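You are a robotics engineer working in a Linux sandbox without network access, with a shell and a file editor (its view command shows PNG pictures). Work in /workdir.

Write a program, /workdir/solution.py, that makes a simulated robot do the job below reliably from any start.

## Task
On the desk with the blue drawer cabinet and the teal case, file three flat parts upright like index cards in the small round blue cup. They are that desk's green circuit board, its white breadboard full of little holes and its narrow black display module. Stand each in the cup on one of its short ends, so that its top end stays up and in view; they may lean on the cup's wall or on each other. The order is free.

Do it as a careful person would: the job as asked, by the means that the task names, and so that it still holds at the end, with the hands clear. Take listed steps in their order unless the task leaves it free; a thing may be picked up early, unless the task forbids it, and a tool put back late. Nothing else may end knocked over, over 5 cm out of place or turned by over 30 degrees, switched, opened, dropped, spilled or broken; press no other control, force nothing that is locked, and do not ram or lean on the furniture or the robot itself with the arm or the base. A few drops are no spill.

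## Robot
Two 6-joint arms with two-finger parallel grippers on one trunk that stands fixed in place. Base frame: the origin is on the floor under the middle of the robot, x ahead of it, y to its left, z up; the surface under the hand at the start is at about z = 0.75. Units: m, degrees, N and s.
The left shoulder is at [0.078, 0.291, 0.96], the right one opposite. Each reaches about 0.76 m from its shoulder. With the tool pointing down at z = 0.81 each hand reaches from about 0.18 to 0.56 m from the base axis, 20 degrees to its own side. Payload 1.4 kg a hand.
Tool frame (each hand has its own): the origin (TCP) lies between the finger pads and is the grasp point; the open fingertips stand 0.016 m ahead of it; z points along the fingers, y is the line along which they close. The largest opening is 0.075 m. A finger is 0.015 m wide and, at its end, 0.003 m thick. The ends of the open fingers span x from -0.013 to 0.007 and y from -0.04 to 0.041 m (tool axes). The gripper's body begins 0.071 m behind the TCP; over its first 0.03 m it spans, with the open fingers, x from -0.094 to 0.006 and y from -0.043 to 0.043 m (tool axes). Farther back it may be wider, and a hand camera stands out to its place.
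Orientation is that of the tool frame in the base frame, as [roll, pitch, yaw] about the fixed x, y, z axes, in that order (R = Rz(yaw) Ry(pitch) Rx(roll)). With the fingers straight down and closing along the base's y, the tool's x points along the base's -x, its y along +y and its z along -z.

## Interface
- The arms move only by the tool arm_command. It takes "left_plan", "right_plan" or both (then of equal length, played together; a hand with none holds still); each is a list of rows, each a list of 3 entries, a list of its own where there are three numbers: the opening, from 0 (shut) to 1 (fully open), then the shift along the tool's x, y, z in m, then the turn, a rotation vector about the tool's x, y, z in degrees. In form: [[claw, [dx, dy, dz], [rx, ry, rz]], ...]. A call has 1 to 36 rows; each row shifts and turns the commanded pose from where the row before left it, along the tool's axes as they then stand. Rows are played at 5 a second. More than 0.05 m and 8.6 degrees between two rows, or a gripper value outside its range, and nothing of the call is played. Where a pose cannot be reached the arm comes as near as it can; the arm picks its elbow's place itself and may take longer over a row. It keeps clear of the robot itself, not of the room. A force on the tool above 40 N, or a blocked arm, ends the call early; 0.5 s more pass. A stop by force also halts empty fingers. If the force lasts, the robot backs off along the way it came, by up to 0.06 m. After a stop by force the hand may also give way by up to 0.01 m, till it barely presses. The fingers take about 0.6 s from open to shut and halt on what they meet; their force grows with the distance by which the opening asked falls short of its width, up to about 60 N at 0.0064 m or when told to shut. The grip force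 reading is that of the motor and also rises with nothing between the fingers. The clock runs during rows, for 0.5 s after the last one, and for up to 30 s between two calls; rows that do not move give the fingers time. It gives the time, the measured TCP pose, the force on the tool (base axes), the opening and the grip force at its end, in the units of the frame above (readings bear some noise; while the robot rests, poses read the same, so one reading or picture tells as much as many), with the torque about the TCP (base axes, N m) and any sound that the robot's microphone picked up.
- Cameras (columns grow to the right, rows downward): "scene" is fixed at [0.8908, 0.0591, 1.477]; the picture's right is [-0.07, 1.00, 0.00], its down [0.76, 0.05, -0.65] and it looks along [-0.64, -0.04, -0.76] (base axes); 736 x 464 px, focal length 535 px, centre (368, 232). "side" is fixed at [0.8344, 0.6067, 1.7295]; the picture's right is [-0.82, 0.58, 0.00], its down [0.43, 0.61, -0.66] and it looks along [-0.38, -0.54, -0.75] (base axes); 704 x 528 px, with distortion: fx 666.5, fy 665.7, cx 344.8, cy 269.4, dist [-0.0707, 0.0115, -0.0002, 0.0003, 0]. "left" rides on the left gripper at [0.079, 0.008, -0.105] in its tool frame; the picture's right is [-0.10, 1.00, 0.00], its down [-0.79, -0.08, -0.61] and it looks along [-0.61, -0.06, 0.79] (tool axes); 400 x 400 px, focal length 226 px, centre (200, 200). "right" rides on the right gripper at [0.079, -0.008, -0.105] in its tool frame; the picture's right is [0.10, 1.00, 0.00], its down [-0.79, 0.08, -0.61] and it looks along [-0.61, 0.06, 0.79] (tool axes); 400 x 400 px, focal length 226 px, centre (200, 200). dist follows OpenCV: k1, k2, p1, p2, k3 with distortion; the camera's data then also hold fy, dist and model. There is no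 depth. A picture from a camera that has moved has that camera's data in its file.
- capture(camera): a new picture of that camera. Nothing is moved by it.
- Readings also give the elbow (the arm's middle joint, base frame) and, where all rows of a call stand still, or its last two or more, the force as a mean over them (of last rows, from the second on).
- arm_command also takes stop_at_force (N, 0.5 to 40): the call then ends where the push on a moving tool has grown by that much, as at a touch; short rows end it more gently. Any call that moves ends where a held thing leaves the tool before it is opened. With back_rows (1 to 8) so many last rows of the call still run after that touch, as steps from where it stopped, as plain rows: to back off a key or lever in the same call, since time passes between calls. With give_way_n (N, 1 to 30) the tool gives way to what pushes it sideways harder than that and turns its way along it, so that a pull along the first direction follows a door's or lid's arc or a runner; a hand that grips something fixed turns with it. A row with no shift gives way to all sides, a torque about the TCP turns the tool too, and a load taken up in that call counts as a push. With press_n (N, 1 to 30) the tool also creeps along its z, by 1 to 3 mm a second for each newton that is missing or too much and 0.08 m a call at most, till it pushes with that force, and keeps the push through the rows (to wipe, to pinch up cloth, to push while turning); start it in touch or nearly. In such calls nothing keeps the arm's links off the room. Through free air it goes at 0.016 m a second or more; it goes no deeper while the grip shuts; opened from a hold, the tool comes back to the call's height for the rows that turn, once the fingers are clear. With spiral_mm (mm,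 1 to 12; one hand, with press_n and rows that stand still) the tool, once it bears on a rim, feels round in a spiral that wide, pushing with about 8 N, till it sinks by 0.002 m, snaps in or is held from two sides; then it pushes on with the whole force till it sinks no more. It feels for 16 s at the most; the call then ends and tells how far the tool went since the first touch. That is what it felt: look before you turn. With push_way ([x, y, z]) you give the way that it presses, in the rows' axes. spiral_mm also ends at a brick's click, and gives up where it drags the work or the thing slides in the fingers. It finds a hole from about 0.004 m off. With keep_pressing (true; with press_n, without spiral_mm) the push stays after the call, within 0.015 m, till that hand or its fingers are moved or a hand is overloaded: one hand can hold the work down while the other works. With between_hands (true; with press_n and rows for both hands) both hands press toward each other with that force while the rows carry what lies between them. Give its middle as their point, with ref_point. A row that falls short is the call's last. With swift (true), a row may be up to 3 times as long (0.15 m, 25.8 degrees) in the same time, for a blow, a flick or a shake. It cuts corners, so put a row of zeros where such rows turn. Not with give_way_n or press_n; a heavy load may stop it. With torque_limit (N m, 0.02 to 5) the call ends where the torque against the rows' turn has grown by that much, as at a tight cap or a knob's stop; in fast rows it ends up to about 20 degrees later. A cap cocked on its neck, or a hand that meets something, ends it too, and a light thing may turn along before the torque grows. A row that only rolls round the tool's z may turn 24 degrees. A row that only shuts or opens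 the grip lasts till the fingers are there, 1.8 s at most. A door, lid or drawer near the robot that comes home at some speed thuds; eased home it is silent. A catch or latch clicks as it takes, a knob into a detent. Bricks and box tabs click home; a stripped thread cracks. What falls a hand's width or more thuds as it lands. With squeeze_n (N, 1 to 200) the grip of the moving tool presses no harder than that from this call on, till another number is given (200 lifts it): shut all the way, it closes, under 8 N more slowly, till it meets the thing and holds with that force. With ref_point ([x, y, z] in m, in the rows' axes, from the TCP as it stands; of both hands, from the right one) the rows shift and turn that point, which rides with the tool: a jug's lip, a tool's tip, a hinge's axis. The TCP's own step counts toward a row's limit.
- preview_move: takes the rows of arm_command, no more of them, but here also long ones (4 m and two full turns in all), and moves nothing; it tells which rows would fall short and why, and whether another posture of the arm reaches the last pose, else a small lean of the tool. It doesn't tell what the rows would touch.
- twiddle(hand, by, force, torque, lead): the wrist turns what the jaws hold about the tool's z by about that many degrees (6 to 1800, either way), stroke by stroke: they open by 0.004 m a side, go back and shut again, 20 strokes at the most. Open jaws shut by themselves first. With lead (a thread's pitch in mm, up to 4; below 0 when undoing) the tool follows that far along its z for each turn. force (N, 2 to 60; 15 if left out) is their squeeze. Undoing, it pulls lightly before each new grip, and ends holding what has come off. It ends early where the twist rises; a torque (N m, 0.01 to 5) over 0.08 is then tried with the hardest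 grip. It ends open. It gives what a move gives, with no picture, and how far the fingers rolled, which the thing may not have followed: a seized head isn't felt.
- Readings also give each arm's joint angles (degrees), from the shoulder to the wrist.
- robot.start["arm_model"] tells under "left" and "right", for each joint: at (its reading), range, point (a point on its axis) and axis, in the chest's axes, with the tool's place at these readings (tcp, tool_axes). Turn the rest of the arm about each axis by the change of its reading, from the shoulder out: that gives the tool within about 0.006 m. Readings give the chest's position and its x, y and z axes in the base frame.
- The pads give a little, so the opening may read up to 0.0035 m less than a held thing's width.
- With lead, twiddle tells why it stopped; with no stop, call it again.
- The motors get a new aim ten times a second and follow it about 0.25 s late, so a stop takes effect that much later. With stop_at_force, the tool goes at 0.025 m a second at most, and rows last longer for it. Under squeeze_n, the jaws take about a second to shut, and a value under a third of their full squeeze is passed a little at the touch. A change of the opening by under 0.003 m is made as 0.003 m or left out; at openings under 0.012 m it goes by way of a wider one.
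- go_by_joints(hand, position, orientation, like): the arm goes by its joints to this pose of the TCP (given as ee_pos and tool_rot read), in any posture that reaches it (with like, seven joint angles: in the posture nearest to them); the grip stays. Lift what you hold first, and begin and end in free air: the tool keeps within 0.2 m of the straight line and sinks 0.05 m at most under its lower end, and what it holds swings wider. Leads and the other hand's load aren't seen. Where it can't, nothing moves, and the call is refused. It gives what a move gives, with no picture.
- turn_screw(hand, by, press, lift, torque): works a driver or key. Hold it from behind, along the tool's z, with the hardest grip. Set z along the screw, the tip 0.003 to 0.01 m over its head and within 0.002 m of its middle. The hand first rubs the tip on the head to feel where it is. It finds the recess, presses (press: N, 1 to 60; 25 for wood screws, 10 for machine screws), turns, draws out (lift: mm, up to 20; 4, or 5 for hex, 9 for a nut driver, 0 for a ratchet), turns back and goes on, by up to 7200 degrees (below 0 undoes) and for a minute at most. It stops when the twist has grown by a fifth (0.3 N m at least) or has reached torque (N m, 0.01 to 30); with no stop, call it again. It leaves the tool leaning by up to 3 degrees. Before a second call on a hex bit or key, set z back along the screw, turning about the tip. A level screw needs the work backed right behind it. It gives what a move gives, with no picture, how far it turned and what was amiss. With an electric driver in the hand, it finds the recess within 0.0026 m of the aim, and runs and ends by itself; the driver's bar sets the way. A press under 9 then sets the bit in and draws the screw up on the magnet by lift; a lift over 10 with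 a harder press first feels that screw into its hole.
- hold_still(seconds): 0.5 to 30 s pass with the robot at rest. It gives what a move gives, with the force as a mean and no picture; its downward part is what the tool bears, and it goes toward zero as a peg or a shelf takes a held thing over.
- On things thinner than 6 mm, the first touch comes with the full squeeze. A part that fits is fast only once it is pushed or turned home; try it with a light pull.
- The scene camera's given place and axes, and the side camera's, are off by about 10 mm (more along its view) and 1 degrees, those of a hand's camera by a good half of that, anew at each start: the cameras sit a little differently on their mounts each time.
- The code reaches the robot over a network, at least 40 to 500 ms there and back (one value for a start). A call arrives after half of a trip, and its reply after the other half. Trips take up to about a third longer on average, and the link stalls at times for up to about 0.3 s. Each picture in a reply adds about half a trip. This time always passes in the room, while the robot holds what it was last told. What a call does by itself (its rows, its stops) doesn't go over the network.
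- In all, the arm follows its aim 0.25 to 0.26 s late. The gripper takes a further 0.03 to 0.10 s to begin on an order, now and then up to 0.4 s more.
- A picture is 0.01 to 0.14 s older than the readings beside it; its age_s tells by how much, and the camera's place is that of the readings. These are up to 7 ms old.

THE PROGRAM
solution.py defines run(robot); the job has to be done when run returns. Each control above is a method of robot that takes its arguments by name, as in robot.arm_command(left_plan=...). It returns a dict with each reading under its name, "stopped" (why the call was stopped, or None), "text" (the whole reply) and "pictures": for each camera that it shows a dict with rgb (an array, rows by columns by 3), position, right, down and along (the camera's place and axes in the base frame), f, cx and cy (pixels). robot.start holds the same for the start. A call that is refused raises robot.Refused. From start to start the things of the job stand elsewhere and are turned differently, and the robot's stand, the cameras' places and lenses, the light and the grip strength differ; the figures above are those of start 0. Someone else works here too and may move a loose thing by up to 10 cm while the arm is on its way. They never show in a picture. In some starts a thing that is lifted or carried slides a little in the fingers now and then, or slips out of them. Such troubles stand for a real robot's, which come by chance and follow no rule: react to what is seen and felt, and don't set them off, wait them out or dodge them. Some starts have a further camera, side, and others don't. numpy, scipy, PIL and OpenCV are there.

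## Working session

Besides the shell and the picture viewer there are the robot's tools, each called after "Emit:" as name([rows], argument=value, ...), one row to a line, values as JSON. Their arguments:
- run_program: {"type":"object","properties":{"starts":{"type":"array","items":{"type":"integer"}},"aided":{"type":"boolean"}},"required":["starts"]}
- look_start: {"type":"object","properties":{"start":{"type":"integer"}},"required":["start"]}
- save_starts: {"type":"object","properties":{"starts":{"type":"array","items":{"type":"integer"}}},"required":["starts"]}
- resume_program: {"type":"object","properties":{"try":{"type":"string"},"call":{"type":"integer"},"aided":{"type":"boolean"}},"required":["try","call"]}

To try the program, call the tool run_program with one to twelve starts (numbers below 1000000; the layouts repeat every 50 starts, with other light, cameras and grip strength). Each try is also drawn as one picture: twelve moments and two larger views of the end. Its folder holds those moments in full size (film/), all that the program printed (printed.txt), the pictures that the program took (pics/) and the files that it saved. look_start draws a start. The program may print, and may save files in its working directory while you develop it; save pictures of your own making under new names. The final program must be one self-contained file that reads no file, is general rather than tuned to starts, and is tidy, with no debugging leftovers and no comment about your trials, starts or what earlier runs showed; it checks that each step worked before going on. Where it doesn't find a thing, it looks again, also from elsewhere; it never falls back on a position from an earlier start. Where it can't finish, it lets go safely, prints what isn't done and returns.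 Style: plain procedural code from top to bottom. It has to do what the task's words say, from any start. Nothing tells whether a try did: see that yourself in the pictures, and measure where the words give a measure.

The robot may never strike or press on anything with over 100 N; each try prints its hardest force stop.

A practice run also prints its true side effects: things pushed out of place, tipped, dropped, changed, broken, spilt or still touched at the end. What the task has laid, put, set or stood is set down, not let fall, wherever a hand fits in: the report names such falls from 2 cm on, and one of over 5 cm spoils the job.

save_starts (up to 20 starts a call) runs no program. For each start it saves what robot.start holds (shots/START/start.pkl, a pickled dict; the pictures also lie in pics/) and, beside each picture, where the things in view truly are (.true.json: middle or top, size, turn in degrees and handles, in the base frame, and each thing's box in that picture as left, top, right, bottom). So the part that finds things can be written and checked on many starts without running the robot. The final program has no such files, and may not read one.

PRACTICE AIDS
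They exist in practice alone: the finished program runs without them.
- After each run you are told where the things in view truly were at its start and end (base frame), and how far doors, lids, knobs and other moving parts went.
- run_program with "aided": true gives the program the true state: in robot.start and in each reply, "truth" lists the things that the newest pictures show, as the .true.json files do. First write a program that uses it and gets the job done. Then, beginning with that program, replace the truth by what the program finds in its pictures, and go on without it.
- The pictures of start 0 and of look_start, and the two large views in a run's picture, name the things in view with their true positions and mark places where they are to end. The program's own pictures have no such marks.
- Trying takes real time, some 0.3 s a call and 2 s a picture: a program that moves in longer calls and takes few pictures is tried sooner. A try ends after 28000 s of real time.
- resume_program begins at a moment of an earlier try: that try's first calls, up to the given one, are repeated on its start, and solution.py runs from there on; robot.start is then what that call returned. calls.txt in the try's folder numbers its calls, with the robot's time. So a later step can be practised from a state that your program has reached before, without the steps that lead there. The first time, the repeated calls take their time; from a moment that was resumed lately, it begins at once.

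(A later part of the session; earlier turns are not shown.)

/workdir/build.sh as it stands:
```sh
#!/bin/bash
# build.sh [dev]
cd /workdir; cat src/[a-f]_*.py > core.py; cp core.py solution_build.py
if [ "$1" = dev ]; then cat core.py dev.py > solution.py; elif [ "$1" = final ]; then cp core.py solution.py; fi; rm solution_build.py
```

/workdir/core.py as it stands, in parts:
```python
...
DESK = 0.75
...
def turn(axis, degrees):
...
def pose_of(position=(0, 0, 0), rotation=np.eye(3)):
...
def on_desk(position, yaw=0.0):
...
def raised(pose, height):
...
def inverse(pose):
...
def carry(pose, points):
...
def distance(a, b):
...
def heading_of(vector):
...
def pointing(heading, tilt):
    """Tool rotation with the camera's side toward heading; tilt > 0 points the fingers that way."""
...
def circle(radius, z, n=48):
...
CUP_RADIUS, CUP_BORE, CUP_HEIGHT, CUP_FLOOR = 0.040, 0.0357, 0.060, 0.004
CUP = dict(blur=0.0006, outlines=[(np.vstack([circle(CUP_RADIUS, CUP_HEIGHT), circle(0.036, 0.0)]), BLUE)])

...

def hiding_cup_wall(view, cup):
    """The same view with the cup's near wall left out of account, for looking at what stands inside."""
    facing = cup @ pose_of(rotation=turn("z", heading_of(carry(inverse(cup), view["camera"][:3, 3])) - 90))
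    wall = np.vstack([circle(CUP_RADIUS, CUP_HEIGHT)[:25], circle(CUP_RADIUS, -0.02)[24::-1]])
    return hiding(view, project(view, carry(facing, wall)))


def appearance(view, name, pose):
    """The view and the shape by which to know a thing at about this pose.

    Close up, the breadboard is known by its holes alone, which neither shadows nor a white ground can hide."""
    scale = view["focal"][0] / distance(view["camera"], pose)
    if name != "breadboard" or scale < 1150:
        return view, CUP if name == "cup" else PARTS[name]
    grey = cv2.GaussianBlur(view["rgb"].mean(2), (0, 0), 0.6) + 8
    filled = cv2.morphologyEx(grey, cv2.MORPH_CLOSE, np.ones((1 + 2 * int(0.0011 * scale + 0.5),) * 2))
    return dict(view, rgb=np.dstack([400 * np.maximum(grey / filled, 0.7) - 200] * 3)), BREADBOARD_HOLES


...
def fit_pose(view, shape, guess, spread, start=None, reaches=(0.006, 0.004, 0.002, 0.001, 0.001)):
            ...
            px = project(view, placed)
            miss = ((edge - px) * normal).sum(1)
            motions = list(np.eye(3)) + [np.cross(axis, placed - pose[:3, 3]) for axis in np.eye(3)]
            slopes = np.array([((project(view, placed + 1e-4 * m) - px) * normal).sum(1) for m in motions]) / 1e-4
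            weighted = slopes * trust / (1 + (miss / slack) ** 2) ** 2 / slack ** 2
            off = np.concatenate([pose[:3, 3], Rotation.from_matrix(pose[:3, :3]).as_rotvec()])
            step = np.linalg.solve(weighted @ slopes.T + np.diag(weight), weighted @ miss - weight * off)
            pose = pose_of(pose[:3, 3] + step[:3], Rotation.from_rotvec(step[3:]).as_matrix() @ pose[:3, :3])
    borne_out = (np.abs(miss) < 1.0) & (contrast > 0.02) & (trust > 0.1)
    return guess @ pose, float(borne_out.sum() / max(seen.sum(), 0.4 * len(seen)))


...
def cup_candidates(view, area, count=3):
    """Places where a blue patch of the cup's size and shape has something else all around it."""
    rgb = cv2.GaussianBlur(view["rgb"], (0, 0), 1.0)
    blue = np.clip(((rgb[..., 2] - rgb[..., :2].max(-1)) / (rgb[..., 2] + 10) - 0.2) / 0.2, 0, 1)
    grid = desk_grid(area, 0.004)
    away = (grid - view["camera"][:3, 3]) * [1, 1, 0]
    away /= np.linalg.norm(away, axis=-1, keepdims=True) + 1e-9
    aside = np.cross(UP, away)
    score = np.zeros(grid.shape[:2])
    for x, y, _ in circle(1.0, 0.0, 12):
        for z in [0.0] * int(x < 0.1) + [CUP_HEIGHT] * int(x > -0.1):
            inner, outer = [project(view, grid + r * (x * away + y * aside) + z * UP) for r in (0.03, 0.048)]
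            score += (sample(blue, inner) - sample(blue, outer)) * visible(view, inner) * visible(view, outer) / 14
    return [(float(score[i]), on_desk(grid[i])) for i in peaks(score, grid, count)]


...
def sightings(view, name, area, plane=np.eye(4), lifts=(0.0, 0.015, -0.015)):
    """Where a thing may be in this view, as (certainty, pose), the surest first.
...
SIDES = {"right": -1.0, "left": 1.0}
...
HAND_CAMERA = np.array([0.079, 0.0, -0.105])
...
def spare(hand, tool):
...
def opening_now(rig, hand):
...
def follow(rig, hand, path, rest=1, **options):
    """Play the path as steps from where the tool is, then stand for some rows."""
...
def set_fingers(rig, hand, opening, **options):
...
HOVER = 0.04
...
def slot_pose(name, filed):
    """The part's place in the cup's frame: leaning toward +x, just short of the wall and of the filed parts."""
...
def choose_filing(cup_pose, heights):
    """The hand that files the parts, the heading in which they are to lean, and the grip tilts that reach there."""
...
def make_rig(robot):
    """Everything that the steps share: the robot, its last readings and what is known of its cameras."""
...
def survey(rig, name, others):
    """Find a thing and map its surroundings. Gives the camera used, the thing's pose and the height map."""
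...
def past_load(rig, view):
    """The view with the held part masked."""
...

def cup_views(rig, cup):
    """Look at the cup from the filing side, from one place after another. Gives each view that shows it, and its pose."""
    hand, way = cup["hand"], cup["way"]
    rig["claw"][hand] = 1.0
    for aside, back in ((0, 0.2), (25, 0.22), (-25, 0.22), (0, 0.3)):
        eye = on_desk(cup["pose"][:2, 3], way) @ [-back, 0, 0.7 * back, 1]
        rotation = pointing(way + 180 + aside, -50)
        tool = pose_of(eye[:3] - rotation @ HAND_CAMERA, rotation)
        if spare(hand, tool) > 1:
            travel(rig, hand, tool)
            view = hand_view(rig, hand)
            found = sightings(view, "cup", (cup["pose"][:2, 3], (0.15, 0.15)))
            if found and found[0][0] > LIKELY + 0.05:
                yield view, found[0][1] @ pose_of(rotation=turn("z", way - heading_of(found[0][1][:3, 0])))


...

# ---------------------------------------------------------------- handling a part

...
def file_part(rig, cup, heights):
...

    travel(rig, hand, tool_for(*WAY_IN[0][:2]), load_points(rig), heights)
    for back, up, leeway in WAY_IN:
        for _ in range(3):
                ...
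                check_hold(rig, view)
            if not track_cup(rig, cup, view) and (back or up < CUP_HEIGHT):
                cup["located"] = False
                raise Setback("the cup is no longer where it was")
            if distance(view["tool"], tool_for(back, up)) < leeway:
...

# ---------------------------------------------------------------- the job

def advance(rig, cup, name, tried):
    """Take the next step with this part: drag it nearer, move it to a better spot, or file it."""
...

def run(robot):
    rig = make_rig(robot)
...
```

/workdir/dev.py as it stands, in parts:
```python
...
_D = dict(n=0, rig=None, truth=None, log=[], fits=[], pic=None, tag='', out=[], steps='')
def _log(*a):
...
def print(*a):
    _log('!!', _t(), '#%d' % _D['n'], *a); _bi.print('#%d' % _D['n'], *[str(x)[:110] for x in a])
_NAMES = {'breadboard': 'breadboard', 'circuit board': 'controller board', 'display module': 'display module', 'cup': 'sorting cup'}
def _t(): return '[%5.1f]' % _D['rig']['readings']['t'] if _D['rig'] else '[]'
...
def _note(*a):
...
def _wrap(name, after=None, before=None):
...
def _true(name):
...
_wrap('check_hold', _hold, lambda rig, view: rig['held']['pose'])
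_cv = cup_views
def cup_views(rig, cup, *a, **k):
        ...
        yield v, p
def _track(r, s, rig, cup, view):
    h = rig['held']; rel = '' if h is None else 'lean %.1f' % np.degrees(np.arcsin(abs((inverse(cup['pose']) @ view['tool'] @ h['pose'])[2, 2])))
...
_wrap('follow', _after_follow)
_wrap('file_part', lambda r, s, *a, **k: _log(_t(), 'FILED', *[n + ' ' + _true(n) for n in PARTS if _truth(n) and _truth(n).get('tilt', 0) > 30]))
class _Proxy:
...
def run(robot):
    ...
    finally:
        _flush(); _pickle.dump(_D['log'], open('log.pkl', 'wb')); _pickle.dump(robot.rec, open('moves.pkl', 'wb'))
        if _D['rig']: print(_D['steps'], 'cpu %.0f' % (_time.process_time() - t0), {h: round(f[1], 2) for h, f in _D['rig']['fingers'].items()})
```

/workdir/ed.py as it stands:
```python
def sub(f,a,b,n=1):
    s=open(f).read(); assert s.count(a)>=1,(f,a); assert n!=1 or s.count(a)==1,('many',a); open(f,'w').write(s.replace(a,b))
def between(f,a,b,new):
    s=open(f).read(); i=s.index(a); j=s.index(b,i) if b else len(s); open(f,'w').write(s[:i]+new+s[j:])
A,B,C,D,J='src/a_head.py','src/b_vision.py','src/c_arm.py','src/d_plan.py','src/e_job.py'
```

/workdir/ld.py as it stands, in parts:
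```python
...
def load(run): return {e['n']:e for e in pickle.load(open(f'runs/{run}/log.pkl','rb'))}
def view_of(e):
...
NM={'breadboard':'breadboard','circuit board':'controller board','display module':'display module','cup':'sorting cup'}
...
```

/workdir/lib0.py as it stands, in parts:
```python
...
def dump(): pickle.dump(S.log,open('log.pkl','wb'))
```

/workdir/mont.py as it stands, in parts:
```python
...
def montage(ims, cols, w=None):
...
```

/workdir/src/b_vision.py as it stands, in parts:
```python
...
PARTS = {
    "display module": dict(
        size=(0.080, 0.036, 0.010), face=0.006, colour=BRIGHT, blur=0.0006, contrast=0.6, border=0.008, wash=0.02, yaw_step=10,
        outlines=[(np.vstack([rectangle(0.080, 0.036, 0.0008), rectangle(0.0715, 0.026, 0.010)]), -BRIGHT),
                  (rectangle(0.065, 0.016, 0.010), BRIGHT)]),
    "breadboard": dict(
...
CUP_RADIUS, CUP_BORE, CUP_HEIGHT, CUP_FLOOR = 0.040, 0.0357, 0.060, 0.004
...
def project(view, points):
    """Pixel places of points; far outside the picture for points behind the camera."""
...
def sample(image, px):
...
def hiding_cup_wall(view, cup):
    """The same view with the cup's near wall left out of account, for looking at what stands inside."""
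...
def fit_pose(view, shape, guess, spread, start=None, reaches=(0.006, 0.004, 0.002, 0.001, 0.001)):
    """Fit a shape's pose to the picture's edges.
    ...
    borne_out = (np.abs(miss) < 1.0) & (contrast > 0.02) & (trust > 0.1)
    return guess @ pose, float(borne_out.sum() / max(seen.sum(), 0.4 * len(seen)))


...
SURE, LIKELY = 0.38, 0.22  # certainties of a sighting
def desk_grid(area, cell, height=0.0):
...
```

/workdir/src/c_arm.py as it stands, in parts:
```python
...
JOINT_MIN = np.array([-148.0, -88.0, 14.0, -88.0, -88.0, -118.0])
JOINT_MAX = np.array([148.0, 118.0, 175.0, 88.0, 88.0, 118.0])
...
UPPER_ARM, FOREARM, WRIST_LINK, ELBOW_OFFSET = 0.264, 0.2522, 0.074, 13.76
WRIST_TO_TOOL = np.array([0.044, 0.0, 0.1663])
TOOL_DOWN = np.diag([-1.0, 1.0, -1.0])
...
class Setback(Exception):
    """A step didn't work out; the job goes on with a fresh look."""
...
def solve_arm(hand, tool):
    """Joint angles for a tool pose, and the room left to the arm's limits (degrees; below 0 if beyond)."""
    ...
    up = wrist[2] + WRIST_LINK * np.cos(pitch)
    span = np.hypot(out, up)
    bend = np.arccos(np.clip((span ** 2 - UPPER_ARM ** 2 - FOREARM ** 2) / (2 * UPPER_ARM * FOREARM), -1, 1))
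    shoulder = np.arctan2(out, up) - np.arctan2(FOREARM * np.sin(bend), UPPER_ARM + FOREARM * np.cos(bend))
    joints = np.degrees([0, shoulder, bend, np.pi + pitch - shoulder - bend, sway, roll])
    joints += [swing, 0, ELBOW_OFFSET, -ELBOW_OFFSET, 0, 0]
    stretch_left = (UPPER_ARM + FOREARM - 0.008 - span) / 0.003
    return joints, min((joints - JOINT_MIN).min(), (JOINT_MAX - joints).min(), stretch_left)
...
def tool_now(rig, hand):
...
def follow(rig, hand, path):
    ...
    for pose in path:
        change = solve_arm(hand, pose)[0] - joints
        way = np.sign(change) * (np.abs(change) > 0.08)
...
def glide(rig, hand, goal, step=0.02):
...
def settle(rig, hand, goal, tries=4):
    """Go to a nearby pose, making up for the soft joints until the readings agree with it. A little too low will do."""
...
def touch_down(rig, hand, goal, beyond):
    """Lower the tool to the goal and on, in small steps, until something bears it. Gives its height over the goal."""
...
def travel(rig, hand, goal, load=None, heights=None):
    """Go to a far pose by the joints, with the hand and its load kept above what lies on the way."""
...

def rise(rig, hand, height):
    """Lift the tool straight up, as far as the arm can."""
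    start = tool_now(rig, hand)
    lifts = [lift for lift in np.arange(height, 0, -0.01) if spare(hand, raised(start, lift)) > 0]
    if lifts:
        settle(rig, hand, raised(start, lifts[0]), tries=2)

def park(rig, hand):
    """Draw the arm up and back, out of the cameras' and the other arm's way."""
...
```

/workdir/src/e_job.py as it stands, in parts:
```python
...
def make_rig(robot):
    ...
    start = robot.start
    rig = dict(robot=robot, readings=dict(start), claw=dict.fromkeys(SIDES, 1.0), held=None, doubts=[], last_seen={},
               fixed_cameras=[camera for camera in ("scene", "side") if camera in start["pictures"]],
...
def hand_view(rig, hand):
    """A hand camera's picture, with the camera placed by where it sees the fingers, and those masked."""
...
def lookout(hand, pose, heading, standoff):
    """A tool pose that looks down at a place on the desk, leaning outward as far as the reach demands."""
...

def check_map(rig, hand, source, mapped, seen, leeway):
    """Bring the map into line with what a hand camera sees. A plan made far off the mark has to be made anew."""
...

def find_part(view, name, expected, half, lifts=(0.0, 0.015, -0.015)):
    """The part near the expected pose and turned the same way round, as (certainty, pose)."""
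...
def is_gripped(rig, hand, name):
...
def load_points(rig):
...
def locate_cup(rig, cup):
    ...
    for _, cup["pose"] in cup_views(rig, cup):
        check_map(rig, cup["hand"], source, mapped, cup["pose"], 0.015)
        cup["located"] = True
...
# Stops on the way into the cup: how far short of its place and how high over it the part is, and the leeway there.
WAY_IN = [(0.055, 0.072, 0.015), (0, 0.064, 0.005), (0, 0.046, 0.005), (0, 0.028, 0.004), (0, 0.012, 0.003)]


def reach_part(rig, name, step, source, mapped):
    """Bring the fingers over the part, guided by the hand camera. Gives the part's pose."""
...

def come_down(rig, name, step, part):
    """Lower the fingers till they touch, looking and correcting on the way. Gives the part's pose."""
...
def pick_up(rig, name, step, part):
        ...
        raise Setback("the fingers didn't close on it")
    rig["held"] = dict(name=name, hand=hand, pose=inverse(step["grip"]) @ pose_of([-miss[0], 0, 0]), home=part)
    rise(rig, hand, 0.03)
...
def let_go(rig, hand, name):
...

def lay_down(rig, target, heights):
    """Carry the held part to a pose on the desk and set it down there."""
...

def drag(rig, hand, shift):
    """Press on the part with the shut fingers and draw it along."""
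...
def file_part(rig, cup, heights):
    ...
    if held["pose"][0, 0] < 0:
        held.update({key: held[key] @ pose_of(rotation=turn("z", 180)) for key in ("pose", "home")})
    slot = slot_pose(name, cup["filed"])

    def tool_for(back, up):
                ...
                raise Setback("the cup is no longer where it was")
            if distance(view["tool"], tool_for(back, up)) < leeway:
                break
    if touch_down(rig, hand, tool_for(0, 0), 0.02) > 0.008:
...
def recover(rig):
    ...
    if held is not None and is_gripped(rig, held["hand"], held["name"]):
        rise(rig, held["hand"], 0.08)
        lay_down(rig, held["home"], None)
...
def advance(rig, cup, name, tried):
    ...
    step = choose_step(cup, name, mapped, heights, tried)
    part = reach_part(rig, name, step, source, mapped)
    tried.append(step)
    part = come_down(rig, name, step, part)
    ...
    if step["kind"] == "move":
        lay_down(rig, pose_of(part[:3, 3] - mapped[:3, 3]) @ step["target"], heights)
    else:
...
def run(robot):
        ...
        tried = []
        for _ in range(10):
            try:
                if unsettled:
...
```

```bash
cd /workdir; cat > t6.py <<'E'
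from ld import *
for r in ('010_start34','010_start1'):
    rec=pickle.load(open(f'runs/{r}/rec.pkl','rb'))
    for k in range(4):
        F=np.array([x[4] for x in rec if x[0][0]==k]); print(r,k,np.linalg.norm(F,axis=1).max().round(1), np.mean([x[3][3] for x in rec if x[0][0]==k]).round())
for r in ('009_start1','009_start34','009_start10'):
    L=load(r)
    print(r,[(n,e['r'][e['cam']+'_joint angles'][3],round(float(np.linalg.norm(e['r'][e['cam']+'_wrist_force'])))) for n,e in L.items() if e['cam'] in SIDES and e['r'][e['cam']+'_joint angles'][3]<46])
E
python3 t6.py; grep -n "#1[78] " runs/009_start1/log.txt | head -4 | cut -c1-150; grep "#18 " runs/009_start1/glides.txt | head -5
```

```text
010_start34 0 8.2 85.0
010_start34 1 13.0 62.0
010_start34 2 5.1 115.0
010_start34 3 12.3 54.0
010_start1 0 8.4 85.0
010_start1 1 13.4 62.0
010_start1 2 5.4 115.0
010_start1 3 15.3 55.0
009_start1 [(6, 39.5, 6), (8, 33.5, 8), (11, 36.1, 3), (12, 29.2, 10), (30, 43.1, 9)]
009_start34 [(6, 45.2, 5), (7, 35.6, 3), (8, 45.8, 12), (9, 45.7, 3), (11, 45.3, 2), (24, 38.3, 9), (25, 45.0, 8), (37, 41.2, 8), (52, 44.1, 9), (53, 44.2, 8), (54, 45.8, 2)]
009_start10 [(19, 42.6, 3), (20, 33.5, 1), (21, 31.3, 4), (22, 32.6, 7), (23, 36.6, 3), (24, 30.6, 2), (33, 35.1, 7), (34, 39.6, 13), (35, 42.5, 6), (36, 38.7, 9), (37, 42.9, 14), (38, 42.6, 8), (42, 45.3, 1), (43, 38.9, 7), (44, 40.2, 8), (45, 36.2, 6), (56, 42.5, 7)]
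28:[209.8] survey #17 display module scene [636.  22.] 36 TRUE [0.63, 0.003, 0.755] yaw 36.0 tilt 0
30:[224.2]    #18 find 0.54 [ 5.7  0.7 14.6][-2.4 -3.6  2.9] sup 0.82
31:!! [229.4] #18 display module: the right arm was stopped: stopped in row 17 (right hand): the force on the tool passed its limit at 40 N (the readi
33:!! [233.2] #18 display module: the right arm was stopped: stopped in row 3 (right hand): the force on the tool passed its limit at 40 N (the readin
[236.3] #18 settle [  0.   0. -10.] -> [1.6 0.5 9.9] F [-6.6, -3.1, -1.9]
[243.6] #18 settle [  0.   0. -20.] -> [ 1.1  0.3 13.3] F [-15.5, -9.6, -2.7]
[247.8] #18 settle [  0.   0. -10.] -> [-2.7 -1.2  6.8] F [-25.3, -13.9, -3.9]
[275.5] #18 settle [  0.   0. -10.] -> [-0.7 -0.4  0.8] F [-1.5, -1.8, -2.7]
```

```bash
cd /workdir; python3 - <<'E'
from ed import *
sub(C,"""    span = np.hypot(out, up)
    bend = np.arccos(np.clip((span ** 2 - UPPER_ARM ** 2 - FOREARM ** 2) / (2 * UPPER_ARM * FOREARM), -1, 1))
""","""    span = np.hypot(out, up)
    bend = np.arccos(np.clip((min(span, LONGEST_SPAN) ** 2 - UPPER_ARM ** 2 - FOREARM ** 2) / (2 * UPPER_ARM * FOREARM), -1, 1))
""")
sub(C,"(UPPER_ARM + FOREARM - 0.008 - span) / 0.003","(LONGEST_SPAN - span) / 0.003 - 1")
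sub(C,"WRIST_TO_TOOL = np","LONGEST_SPAN = 0.511  # with the elbow straighter than this, friction reads as a large force and stops the arm\nWRIST_TO_TOOL = np")
sub(C,"change = solve_arm(hand, pose)[0] - joints","change = np.clip(solve_arm(hand, pose)[0], JOINT_MIN, JOINT_MAX) - joints")
between(C,"def rise(","def park(",'''def rise(rig, hand, height):
    glide(rig, hand, raised(tool_now(rig, hand), height), 0.012)


''')
between(J,"def check_map(","def find_part(",'''def check_map(rig, source, mapped, seen, leeway, correct=True):
    """Bring the map into line with what a hand camera sees. A plan made far off the mark has to be made anew."""
    shift = (seen[:3, 3] - mapped[:3, 3]) * [1, 1, 0]
    turned = abs(heading_of((inverse(mapped) @ seen)[:3, 0])) > 15
    if correct and np.linalg.norm(shift) < 0.07 and not turned:
        rig["drift"][source] = rig["drift"].get(source, 0) + shift
    seen_there_before = distance(seen, rig["last_seen"]) < 0.015
    rig["last_seen"] = seen
    if turned or (np.linalg.norm(shift) > leeway and not seen_there_before):
        raise Setback("things lie elsewhere than on the map")


''')
sub(J,"last_seen={},","last_seen=np.eye(4),")
sub(J,'check_map(rig, cup["hand"], source, mapped, cup["pose"], 0.015)','check_map(rig, source, mapped, cup["pose"], 0.015)')
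between(J,"def reach_part(","def come_down(",'''def look_at_part(rig, name, step, mapped):
    """Bring the hand over the part's place on the map. Gives its pose as the hand camera sees it."""
    hand = step["hand"]
    rig["claw"][hand] = 1.0
    for standoff in (0.28, 0.38):
        travel(rig, hand, lookout(hand, mapped, heading_of(step["tool"][:3, 0]), standoff))
        certainty, part = find_part(hand_view(rig, hand), name, mapped, 0.6 * standoff)
        if certainty > LIKELY:
            return pose_of(part[:3, 3], turn("z", heading_of(part[:3, 0])))
    rig["doubts"].append((name, mapped))
    raise Setback("it isn't where it seemed to be")


''')
sub(J,"""    part = reach_part(rig, name, step, source, mapped)
""","""    part = look_at_part(rig, name, step, mapped)
    check_map(rig, source, mapped, part, *((0.025, True) if step["hand"] == cup["hand"] else (0.06, False)))
""")
sub(J,'pose_of([-miss[0], 0, 0]), home=part)','pose_of([-miss[0], 0, 0]), home=view["tool"])')
between(J,"def lay_down(","def drag(",'''def lay_down(rig, goal, heights):
    """Carry the held part to where the tool is at this pose, and set it down there."""
    name, hand = rig["held"]["name"], rig["held"]["hand"]
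    travel(rig, hand, raised(goal, 0.035), load_points(rig), heights)
    settle(rig, hand, raised(goal, 0.022), tries=2)
    if not is_gripped(rig, hand, name):
        raise Setback("it is no longer between the fingers")
    touch_down(rig, hand, raised(goal, 0.004), 0.035)
    let_go(rig, hand, name)
    rise(rig, hand, HOVER)


''')
sub(J,"""        held.update({key: held[key] @ pose_of(rotation=turn("z", 180)) for key in ("pose", "home")})
""","""        held["pose"] = held["pose"] @ pose_of(rotation=turn("z", 180))
""")
sub(J,"""lay_down(rig, pose_of(part[:3, 3] - mapped[:3, 3]) @ step["target"], heights)""","""lay_down(rig, pose_of(part[:3, 3] - mapped[:3, 3]) @ step["target"] @ inverse(rig["held"]["pose"]), heights)""")
sub(J,"""            if distance(view["tool"], tool_for(back, up)) < leeway:
""","""            miss = (view["tool"] - tool_for(back, up))[:3, 3]
            if np.linalg.norm(miss[:2]) < leeway and abs(miss[2]) < 0.008:
""")
sub(J,"(0, 0.064, 0.005), (0, 0.046, 0.005), (0, 0.028, 0.004), (0, 0.012, 0.003)]","(0, 0.066, 0.004), (0, 0.046, 0.004), (0, 0.028, 0.004), (0, 0.012, 0.003)]")
sub(J,'rise(rig, held["hand"], 0.08)','rise(rig, held["hand"], 0.09)')
sub(J,"for _ in range(10):\n            try:","for _ in range(15):\n            try:")
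E
./build.sh; cat > t6.py <<'E'
from ld import *
names=list(PARTS)
def score(view,cup,name,slot,leans=(2,8,-4)):
    view=hiding_cup_wall(view,cup)
    return max(fit_pose(view,PARTS[name],cup@slot@pose_of(rotation=turn('y',-l)),(0.003,0.005,0.005,6,4,4))[1] for l in leans)
slots={}
for n in names: slots[n]=slot_pose(n,dict(slots))
for r in ('008_start2','008_start0','008_start18','009_start18','009_start10','009_start34','009_start1'):
    L=load(r)
    for n,e in L.items():
        cs=[c for c in e['calls'] if c[0] in('track','cup')]
        if cs and not e['held']:
            cup=cs[0][-1]; cup=pose_of(cup[:3,3],Rotation.from_matrix(cup[:3,:3]).as_matrix()); v=view_of(e)
            inside=''.join(k[0] for k in names if any(t['name']==NM[k] and t.get('tilt',0)>40 for t in e['truth']))
            print(r,n,cs[0][0],'in:',inside,*['%s %.2f/%.2f'%(k[0],score(v,cup,k,slots[k]),score(v,cup,k,slots[k],(16,26,36))) for k in names])
E
python3 t6.py
```

```text
008_start2 2 cup in:  d 0.26/0.28 b 0.17/0.20 c 0.36/0.39
008_start2 23 cup in: d d 0.88/0.85 b 0.24/0.25 c 0.54/0.54
008_start2 36 cup in: db d 0.96/0.84 b 0.74/0.69 c 0.96/0.89
008_start2 57 cup in: dbc d 0.58/0.59 b 0.45/0.43 c 1.00/0.72
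008_start0 2 cup in:  d 0.32/0.26 b 0.20/0.28 c 0.45/0.49
008_start0 4 cup in:  d 0.30/0.42 b 0.18/0.18 c 0.36/0.43
008_start0 69 cup in: b d 0.96/0.92 b 0.68/0.66 c 0.85/0.89
008_start0 119 cup in: bc d 0.58/0.53 b 0.56/0.51 c 1.00/0.68
008_start18 2 cup in:  d 0.33/0.32 b 0.17/0.23 c 0.40/0.54
008_start18 4 cup in:  d 0.30/0.35 b 0.13/0.20 c 0.45/0.39
008_start18 17 cup in: d d 0.94/0.87 b 0.23/0.25 c 0.40/0.58
008_start18 53 cup in: d d 0.92/0.91 b 0.29/0.30 c 0.31/0.49
008_start18 66 cup in: dc d 0.76/0.73 b 0.28/0.30 c 0.40/0.58
008_start18 67 cup in: dc d 0.68/0.58 b 0.31/0.22 c 0.49/0.49
008_start18 68 cup in: dc d 0.77/0.77 b 0.34/0.31 c 0.58/0.62
009_start18 2 cup in:  d 0.19/0.19 b 0.14/0.16 c 0.40/0.42
009_start18 4 cup in:  d 0.22/0.21 b 0.13/0.10 c 0.46/0.46
009_start18 17 track in: d d 0.88/0.83 b 0.23/0.21 c 0.61/0.48
009_start18 29 track in: db d 0.91/0.91 b 0.74/0.72 c 0.88/0.96
009_start18 41 track in: dbc d 0.64/0.64 b 0.40/0.36 c 0.96/1.00
009_start10 2 cup in:  d 0.32/0.27 b 0.24/0.24 c 0.43/0.44
009_start10 39 track in: d d 0.95/1.00 b 0.26/0.23 c 0.45/0.40
009_start10 54 track in: db d 0.86/0.72 b 0.91/0.80 c 0.85/0.76
009_start10 81 track in: dbc d 0.61/0.49 b 0.61/0.61 c 0.80/0.85
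009_start34 2 cup in:  d 0.30/0.28 b 0.18/0.15 c 0.36/0.40
009_start34 4 cup in:  d 0.23/0.25 b 0.15/0.15 c 0.36/0.45
009_start34 31 track in: d d 0.82/0.61 b 0.28/0.18 c 0.40/0.54
009_start34 68 track in: db d 0.74/0.72 b 0.85/0.75 c 0.76/0.54
009_start1 2 cup in:  d 0.40/0.38 b 0.25/0.24 c 0.52/0.52
009_start1 4 cup in:  d 0.35/0.36 b 0.15/0.23 c 0.50/0.44
009_start1 53 track in: c d 0.40/0.50 b 0.26/0.29 c 0.62/0.61
```

```bash
cd /workdir; cat > t7.py <<'E'
from ld import *
from mont import montage
names=list(PARTS); slots={}
for n in names: slots[n]=slot_pose(n,dict(slots))
S=[]
for r in ('008_start2','008_start0','008_start18','009_start18','009_start10','009_start34','009_start1'):
    L=load(r)
    for n,e in L.items():
        cs=[c for c in e['calls'] if c[0] in('track','cup')]
        if cs and not e['held']:
            cup=cs[0][-1]; cup=pose_of(cup[:3,3],Rotation.from_matrix(cup[:3,:3]).as_matrix()); v=view_of(e)
            inside=''.join(k[0] for k in names if any(t['name']==NM[k] and t.get('tilt',0)>40 for t in e['truth']))
            S.append((r,n,v,cup,inside))
pickle.dump(S,open('incup.pkl','wb'))
ims=[]
for r,n,v,cup,ins in S:
    if ins or n==2 and r[-1] in '12':
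        c=project(v,carry(cup,[0,0,0.06])); h=int(0.055*226/distance(v['camera'],raised(cup,.06)))
        im=cv2.getRectSubPix(v['rgb'],(2*h,2*h),tuple(map(float,c))); im=cv2.resize((255*(im[:,:,::-1]/255)**0.75).astype(np.uint8),(250,250),interpolation=cv2.INTER_CUBIC)
        cv2.putText(im,f'{r[-4:]} {n} {ins}',(3,18),0,.6,(0,255,255),2); ims.append(im)
cv2.imwrite('v/a.png',montage(ims,7,220)); print(len(ims))
E
python3 t7.py
```

```text
21
```

View /workdir/v/a.png

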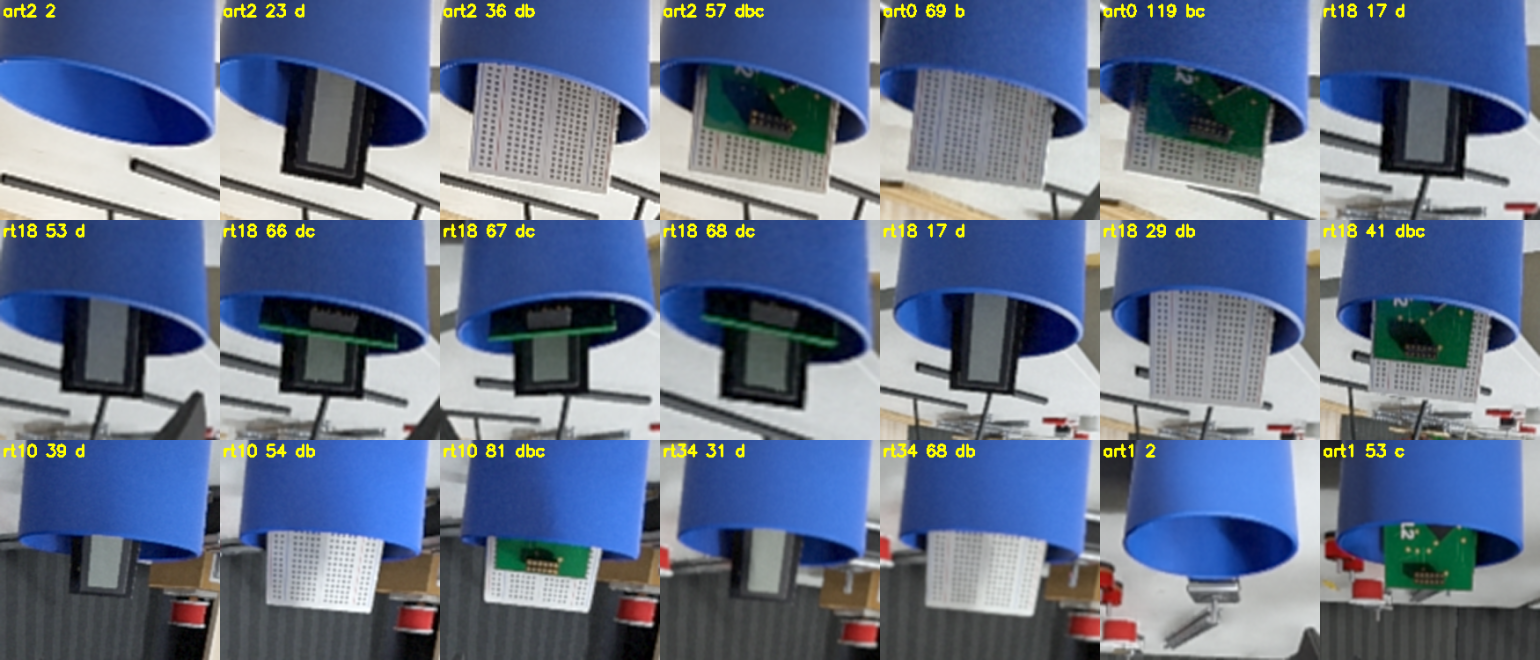

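```bash
cd /workdir; cat > t6.py <<'E'
from ld import *
for r,n,v,cup,ins in pickle.load(open('incup.pkl','rb')):
    g=desk_grid(((0,0),(.032,.032)),0.002,CUP_HEIGHT-DESK); pts=g[np.linalg.norm(g[...,:2],axis=-1)<0.032]
    R,G,Bl=sample(cv2.GaussianBlur(v['rgb'],(0,0),1.0),project(v,carry(cup,pts))[None])[0].T
    blue=(Bl-np.maximum(R,G))/(Bl+10); green=(G-np.maximum(R,Bl))/(G+10)
    wall=sample(v['rgb'],project(v,carry(cup,[[-0.038,0,0.04]]))[None])[0,0]
    print(r,n,'%3s'%ins,'nonblue %.2f %.2f green %.2f %.2f pale %.2f'%((blue<0.3).mean(),(blue<0.2).mean(),(green>0.1).mean(),(green>0.2).mean(),((blue<0.3)&(R>1.3*wall[0])).mean()),wall.round(), 'blue med %.2f'%np.median(blue))
E
python3 t6.py
```

```text
008_start2 2     nonblue 0.00 0.00 green 0.00 0.00 pale 0.00 [ 38.  62. 129.] blue med 0.65
008_start2 23   d nonblue 0.51 0.45 green 0.00 0.00 pale 0.28 [ 38.  62. 129.] blue med 0.28
008_start2 36  db nonblue 0.94 0.94 green 0.00 0.00 pale 0.93 [ 37.  60. 127.] blue med -0.02
008_start2 57 dbc nonblue 0.85 0.80 green 0.42 0.33 pale 0.08 [ 35.  58. 123.] blue med -0.11
008_start0 2     nonblue 0.00 0.00 green 0.00 0.00 pale 0.00 [ 32.  64. 145.] blue med 0.65
008_start0 4     nonblue 0.00 0.00 green 0.00 0.00 pale 0.00 [ 30.  57. 128.] blue med 0.67
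008_start0 69   b nonblue 0.94 0.93 green 0.00 0.00 pale 0.92 [ 33.  58. 129.] blue med 0.08
008_start0 119  bc nonblue 0.81 0.72 green 0.39 0.33 pale 0.04 [ 32.  60. 132.] blue med 0.03
008_start18 2     nonblue 0.00 0.00 green 0.00 0.00 pale 0.00 [ 26.  49. 114.] blue med 0.69
008_start18 4     nonblue 0.00 0.00 green 0.00 0.00 pale 0.00 [ 27.  50. 112.] blue med 0.69
008_start18 17   d nonblue 0.48 0.39 green 0.00 0.00 pale 0.29 [ 28.  50. 113.] blue med 0.31
008_start18 53   d nonblue 0.49 0.41 green 0.00 0.00 pale 0.30 [ 25.  47. 106.] blue med 0.31
008_start18 66  dc nonblue 0.77 0.69 green 0.31 0.21 pale 0.09 [ 27.  50. 111.] blue med 0.06
008_start18 67  dc nonblue 0.81 0.74 green 0.29 0.20 pale 0.11 [ 28.  50. 118.] blue med 0.04
008_start18 68  dc nonblue 0.80 0.76 green 0.32 0.20 pale 0.13 [ 27.  48. 112.] blue med -0.01
009_start18 2     nonblue 0.00 0.00 green 0.00 0.00 pale 0.00 [ 27.  51. 116.] blue med 0.70
009_start18 4     nonblue 0.00 0.00 green 0.00 0.00 pale 0.00 [ 35.  56. 123.] blue med 0.69
009_start18 17   d nonblue 0.56 0.47 green 0.00 0.00 pale 0.28 [ 30.  50. 114.] blue med 0.22
009_start18 29  db nonblue 0.93 0.91 green 0.00 0.00 pale 0.92 [ 24.  45. 106.] blue med 0.06
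009_start18 41 dbc nonblue 0.92 0.90 green 0.56 0.44 pale 0.15 [ 26.  47. 112.] blue med -0.18
009_start10 2     nonblue 0.00 0.00 green 0.00 0.00 pale 0.00 [ 30.  68. 167.] blue med 0.65
009_start10 39   d nonblue 0.53 0.46 green 0.00 0.00 pale 0.36 [ 28.  65. 162.] blue med 0.24
009_start10 54  db nonblue 0.92 0.91 green 0.00 0.00 pale 0.91 [ 37.  76. 187.] blue med 0.06
009_start10 81 dbc nonblue 0.81 0.77 green 0.60 0.57 pale 0.14 [ 32.  73. 177.] blue med -0.36
009_start34 2     nonblue 0.00 0.00 green 0.00 0.00 pale 0.00 [ 41.  81. 184.] blue med 0.63
009_start34 4     nonblue 0.00 0.00 green 0.00 0.00 pale 0.00 [ 35.  73. 170.] blue med 0.62
009_start34 31   d nonblue 0.56 0.53 green 0.00 0.00 pale 0.36 [ 35.  75. 173.] blue med 0.15
009_start34 68  db nonblue 0.93 0.90 green 0.00 0.00 pale 0.92 [ 35.  74. 173.] blue med 0.00
009_start1 2     nonblue 0.00 0.00 green 0.00 0.00 pale 0.00 [ 54. 108. 223.] blue med 0.58
009_start1 4     nonblue 0.00 0.00 green 0.00 0.00 pale 0.00 [ 35.  76. 171.] blue med 0.61
009_start1 53   c nonblue 0.78 0.77 green 0.71 0.68 pale 0.05 [ 31.  68. 161.] blue med -0.78
```

```bash
cd /workdir; python3 - <<'E'
from ed import *
sub(B,'(contrast > 0.02) & (trust > 0.1)','(contrast > shape.get("faintest", 0.02)) & (trust > 0.1)')
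sub(B,'CUP = dict(blur=0.0006, ','CUP = dict(blur=0.0006, faintest=0.08, ')
E
./build.sh; cat > t6.py <<'E'
from ld import *
import core
rng=np.random.default_rng(0)
def rigid(p): return pose_of(p[:3,3],Rotation.from_matrix(p[:3,:3]).as_matrix())
def track(v,guess):
    fits=[]
    for shift in ((0, 0, 0), (0, 0.009, 0), (0, -0.009, 0), (0.009, 0, 0), (-0.009, 0, 0)):
        fits.append(fit_pose(v,CUP,guess,(0.006, 0.006, 0.003, 1, 1, 0.01), guess @ pose_of(shift)))
        if fits[-1][1]>0.7: break
    return max(fits,key=lambda f:f[1])
for r in ('009_start18','009_start10','009_start34','009_start1'):
    L=load(r); prev=None; k=0
    for n,e in L.items():
        tr=[c for c in e['calls'] if c[0]=='track']
        if tr and e['held'] and not(r[-2:]=='34' and n>89):
            k=k+1 if prev==n-1 else 0; prev=n
            v=past_load(dict(held=e['held']),view_of(e)); cup=rigid(tr[0][2]); o='%s %d %s k%d true %.2f'%(r[-3:],n,e['held']['name'][0],k,track(v,rigid(tr[0][1]))[1])
            if k==0:
                res=[]
                for i in range(14):
                    a=rng.uniform(0,6.28); d=0.01+0.004*i; p,s=track(v,cup@pose_of([d*np.cos(a),d*np.sin(a),0])); res.append((s,distance(p,cup)))
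                print(); print(o,'wrong:',' '.join('%.2f@%d'%(s,d*1000) for s,d in sorted(res)[::-1] if d>0.006 and s>0.15),end=' | ')
            else: print(o.split('true')[1],end='')
E
python3 t6.py
```

```text
t18 12 d k0 true 0.83 wrong: 0.58@8 0.54@11 0.32@51 0.31@28 0.30@46 0.27@59 0.19@40 |  0.64 0.90 0.78 0.98
t18 24 b k0 true 0.38 wrong: 0.29@33 0.26@60 0.26@7 0.22@20 0.16@23 |  0.45 0.67 0.89 1.00
t18 36 c k0 true 0.94 wrong: 0.42@31 0.38@18 0.29@49 0.26@55 0.24@45 |  0.83 0.93 0.96 0.95
t10 32 d k0 true 0.64 wrong: 0.38@12 0.26@35 0.22@54 0.22@44 0.22@44 |  0.64 0.77 0.93 0.97 0.89 0.67
t10 46 b k0 true 0.35 wrong: 0.22@33 0.22@21 0.22@6 |  0.32 0.58 0.88 0.82 0.81 0.80 0.74
t10 75 c k0 true 0.71 wrong: 0.45@10 0.38@35 0.35@18 0.35@11 0.32@41 0.29@23 0.16@43 0.16@30 |  0.54 0.89 0.88 0.95 0.80
t34 23 d k0 true 0.58 wrong: 0.32@44 0.32@19 0.29@16 0.19@52 0.19@52 0.19@39 0.16@35 |  0.61 0.42 0.83 0.95 0.78 0.80 0.85
t34 51 b k0 true 0.54 wrong: 0.35@61 0.35@49 0.32@40 0.26@63 0.26@36 0.22@28 0.22@15 0.19@33 0.16@38 |  0.54 0.80 0.83
t34 63 b k0 true 0.35 wrong: 0.22@37 0.22@29 0.22@12 0.19@41 0.16@20 |  0.35 0.71 0.91 0.85
t34 83 c k0 true 0.71 wrong: 0.32@24 0.32@15 0.31@57 0.29@35 0.26@29 0.15@38 |  0.64 0.80 0.77 0.84 0.79 0.80
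rt1 45 c k0 true 0.61 wrong: 0.42@47 0.42@17 0.41@53 0.38@33 0.35@9 0.32@30 0.22@24 0.19@41 |  0.58 0.51 0.77 0.97 0.88 0.93 0.94
```

```bash
cd /workdir; python3 - <<'E'
from ed import *
sub(B,'max(seen.sum(), 0.4 * len(seen))','max(seen.sum(), shape.get("least_seen", 0.4) * len(seen))')
sub(B,'faintest=0.08, ','faintest=0.08, least_seen=0.18,\n           ')
E
./build.sh; python3 t6.py
```

```text
t18 12 d k0 true 0.84 wrong: 0.58@8 0.54@11 0.32@51 0.31@28 0.30@46 0.27@59 0.27@40 |  1.00 0.93 0.78 0.98
t18 24 b k0 true 0.85 wrong: 0.57@7 0.56@33 0.44@60 0.44@20 0.29@23 |  0.93 0.78 0.89 1.00
t18 36 c k0 true 0.94 wrong: 0.43@31 0.38@18 0.30@49 0.29@55 0.24@45 |  0.87 0.93 0.96 0.95
t10 32 d k0 true 0.91 wrong: 0.50@12 0.31@35 0.28@54 0.25@44 0.25@44 0.17@18 |  0.95 0.77 0.93 0.97 0.89 0.67
t10 46 b k0 true 0.78 wrong: 0.50@33 0.50@21 0.50@6 0.22@32 |  0.71 0.71 0.88 0.82 0.81 0.80 0.74
t10 75 c k0 true 0.96 wrong: 0.57@7 0.55@35 0.48@18 0.42@11 0.36@23 0.33@41 0.22@30 0.17@43 |  0.71 0.89 0.88 0.95 0.80
t34 23 d k0 true 0.86 wrong: 0.43@19 0.41@16 0.37@44 0.21@39 0.21@52 0.21@52 0.19@35 |  0.79 0.72 0.93 0.95 0.78 0.80 0.85
t34 51 b k0 true 0.84 wrong: 0.52@49 0.50@61 0.48@40 0.39@15 0.33@28 0.30@36 0.27@33 0.26@63 0.22@38 |  0.94 0.83 0.84
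t34 63 b k0 true 0.78 wrong: 0.50@37 0.50@29 0.50@12 0.31@20 0.25@41 0.18@50 |  0.78 0.96 0.91 0.85
t34 83 c k0 true 0.85 wrong: 0.42@15 0.36@24 0.32@35 0.31@57 0.29@29 0.15@38 |  0.83 0.80 0.77 0.84 0.79 0.80
rt1 45 c k0 true 0.70 wrong: 0.54@17 0.46@9 0.43@33 0.42@47 0.41@53 0.32@30 0.28@24 0.27@41 |  0.90 0.89 0.83 0.97 0.88 0.93 0.94
```

```bash
cd /workdir; python3 - <<'E'
from ed import *
between(J,"def cup_views(","# ---------------------------------------------------------------- handling",'''def look_at_cup(rig, cup):
    """Look at the cup from the filing side, from one place after another, and note its pose. Gives the view or None."""
    hand, way = cup["hand"], cup["way"]
    rig["claw"][hand] = 1.0
    for aside, back in ((0, 0.2), (25, 0.22), (-25, 0.22), (0, 0.3)):
        eye = on_desk(cup["pose"][:2, 3], way) @ [-back, 0, 0.7 * back, 1]
        rotation = pointing(way + 180 + aside, -50)
        tool = pose_of(eye[:3] - rotation @ HAND_CAMERA, rotation)
        if spare(hand, tool) > 1:
            travel(rig, hand, tool)
            view = hand_view(rig, hand)
            found = sightings(view, "cup", (cup["pose"][:2, 3], (0.15, 0.15)))
            if found and found[0][0] > LIKELY + 0.05:
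                cup["pose"] = found[0][1] @ pose_of(rotation=turn("z", way - heading_of(found[0][1][:3, 0])))
                return view
    return None


def locate_cup(rig, cup):
    """Find the cup and settle by which hand and from which side it is to be filled."""
    source, mapped, heights = survey(rig, "cup", [name for name in PARTS if name not in cup["filed"]])
    if not cup["filed"]:
        cup.update(choose_filing(mapped, heights))
    cup["pose"] = mapped = on_desk(mapped[:2, 3], cup["way"])
    if look_at_cup(rig, cup) is None:
        rig["doubts"].append(("cup", mapped))
        raise Setback("the cup isn't where it seemed to be")
    check_map(rig, source, mapped, cup["pose"], 0.015)
    cup["located"] = True


def track_cup(rig, cup, view):
    """Correct the cup's pose from a close view. Gives the share of its outline that the view bears out."""
    view, fits = past_load(rig, view), []
    for shift in ((0, 0, 0), (0, 0.009, 0), (0, -0.009, 0), (0.009, 0, 0), (-0.009, 0, 0)):
        fits.append(fit_pose(view, CUP, cup["pose"], (0.006, 0.006, 0.003, 1, 1, 0.01), cup["pose"] @ pose_of(shift)))
        if fits[-1][1] > 0.75:
            break
    pose, support = max(fits, key=lambda fit: fit[1])
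    if support > 0.45:
        cup["pose"] = pose
    return support


def stands_in_cup(rig, cup, name):
    """Whether the part shows in the cup's mouth, where there is nothing else to see but the blue lining.

    The display module fills half of the mouth, the breadboard nearly all, and only the circuit board is green."""
    view = look_at_cup(rig, cup)
    if view is None:
        cup["located"] = False
        raise Setback("the cup is no longer where it was")
    mouth = np.vstack([circle(radius, CUP_HEIGHT, int(radius / 0.0003)) for radius in np.arange(0.002, 0.033, 0.002)])
    colours = sample(cv2.GaussianBlur(view["rgb"], (0, 0), 1.0), project(view, carry(cup["pose"], mouth))[None])[0]
    if name == "circuit board":
        return (purity(colours, 1) > 0.1).mean() > 0.1
    return (purity(colours, 2) < 0.3).mean() > (0.72 if name == "breadboard" else 0.25)


''')
between(B,"def hiding_cup_wall(","def appearance(",'''def purity(rgb, channel):
    """By what share this colour channel outdoes the other two."""
    return (rgb[..., channel] - np.delete(rgb, channel, -1).max(-1)) / (rgb[..., channel] + 10)


''')
sub(B,'''    rgb = cv2.GaussianBlur(view["rgb"], (0, 0), 1.0)
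    blue = np.clip(((rgb[..., 2] - rgb[..., :2].max(-1)) / (rgb[..., 2] + 10) - 0.2) / 0.2, 0, 1)
''','''    blue = np.clip((purity(cv2.GaussianBlur(view["rgb"], (0, 0), 1.0), 2) - 0.2) / 0.2, 0, 1)
''')
sub(J,'''            if not track_cup(rig, cup, view) and (back or up < CUP_HEIGHT):
                cup["located"] = False
''','''            if track_cup(rig, cup, view) < (cup["proof"] if back else 0.3):
                cup.update(located=False, proof=cup["proof"] - 0.15)
''')
between(J,"""    view = hand_view(rig, hand)
    if not (track_cup(rig, cup, view) and shows""","# ---------------------------------------------------------------- the job",'''

def free_hands(rig):
    """Lay what is still held back where it came from, and draw the hands up."""
    held = rig["held"]
    if held is not None and is_gripped(rig, held["hand"], held["name"]):
        rise(rig, held["hand"], 0.09)
        lay_down(rig, held["home"], None)
    rig["held"] = None
    for hand in SIDES:
        if rig["claw"][hand] == 0:
            set_fingers(rig, hand, opening_now(rig, hand) + 0.012)
        if tool_now(rig, hand)[2, 3] < DESK + 0.06:
            rise(rig, hand, HOVER)


''')
between(J,"def run(robot):",None,'''def get_filed(rig, cup, name):
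    """Take one step after another with this part until it is seen to stand in the cup."""
    tried = []
    for _ in range(16):
        try:
            free_hands(rig)
            if not cup["located"]:
                locate_cup(rig, cup)
            if any(step["kind"] == "file" for step in tried[-1:]) and stands_in_cup(rig, cup, name):
                cup["filed"][name] = slot_pose(name, cup["filed"])
                return
            advance(rig, cup, name, tried)
        except Setback as setback:
            print(f"{name}: {setback}")


def run(robot):
    rig = make_rig(robot)
    cup = dict(located=False, proof=0.6, filed={})
    for name in PARTS:
        get_filed(rig, cup, name)
    for _ in range(3):
        try:
            free_hands(rig)
            for hand in SIDES:
                park(rig, hand)
            break
        except Setback as setback:
            print(f"clearing the hands: {setback}")
    for name in PARTS:
        print(f"The {name} is {'filed' if name in cup['filed'] else 'NOT filed'}.")
''')
s=open('dev.py').read()
i=s.index("_cv = cup_views"); j=s.index("def _track(")
s=s[:i]+'''def _look(r, s, rig, cup):
    p = cup['pose']
    if r is not None: _log(_t(), '   #%d cup' % _D['n'], p[:3, 3] * 1000, 'axis', np.degrees(p[:2, 2]), 'sup %.2f' % max(f[2] for f in _D['fits'] if f[0] == 'cup'), _true('cup')); _note('cup', p)
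_wrap('look_at_cup', _look)
'''+s[j:]
s=s.replace("_wrap('file_part', lambda r, s, *a, **k: _log(_t(), 'FILED', ","_wrap('stands_in_cup', lambda r, s, *a, **k: _log(_t(), 'INCUP', r, ")
s=s.replace("""    _log('!!', _t(), '#%d' % _D['n'], *a); _bi.print(""","""    _log('!!', _t(), '#%d' % _D['n'], *a)
    if 'is filed' not in str(a[0]): _bi.print(""")
s=s.replace("        if _D['rig']: print(_D['steps']","        if _D['rig']: print('t %d' % _D['rig']['readings']['t'], _D['steps']")
open('dev.py','w').write(s)
E
./build.sh dev; python3 -m pyflakes core.py 2>/dev/null | head; sed -n '/^def file_part/,/^def free_hands/p' core.py
```

```text
def file_part(rig, cup, heights):
    """Stand the held part in the cup, in front of those that are there."""
    held = rig["held"]
    name, hand = held["name"], held["hand"]
    if held["pose"][0, 0] < 0:
        held["pose"] = held["pose"] @ pose_of(rotation=turn("z", 180))
    slot = slot_pose(name, cup["filed"])

    def tool_for(back, up):
        return cup["pose"] @ pose_of([-back, 0, up]) @ slot @ inverse(held["pose"])

    travel(rig, hand, tool_for(*WAY_IN[0][:2]), load_points(rig), heights)
    for back, up, leeway in WAY_IN:
        for _ in range(3):
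            settle(rig, hand, tool_for(back, up), tries=2 if back else 4)
            view = hand_view(rig, hand)
            if up > CUP_HEIGHT:
                check_hold(rig, view)
            if track_cup(rig, cup, view) < (cup["proof"] if back else 0.3):
                cup.update(located=False, proof=cup["proof"] - 0.15)
                raise Setback("the cup is no longer where it was")
            miss = (view["tool"] - tool_for(back, up))[:3, 3]
            if np.linalg.norm(miss[:2]) < leeway and abs(miss[2]) < 0.008:
                break
    if touch_down(rig, hand, tool_for(0, 0), 0.02) > 0.008:
        raise Setback("it doesn't go down to the cup's floor")
    let_go(rig, hand, name)
    glide(rig, hand, raised(tool_now(rig, hand), 0.025), 0.008)
    glide(rig, hand, raised(tool_now(rig, hand) @ pose_of([0, 0, -0.06]), 0.01), 0.012)


def free_hands(rig):
```

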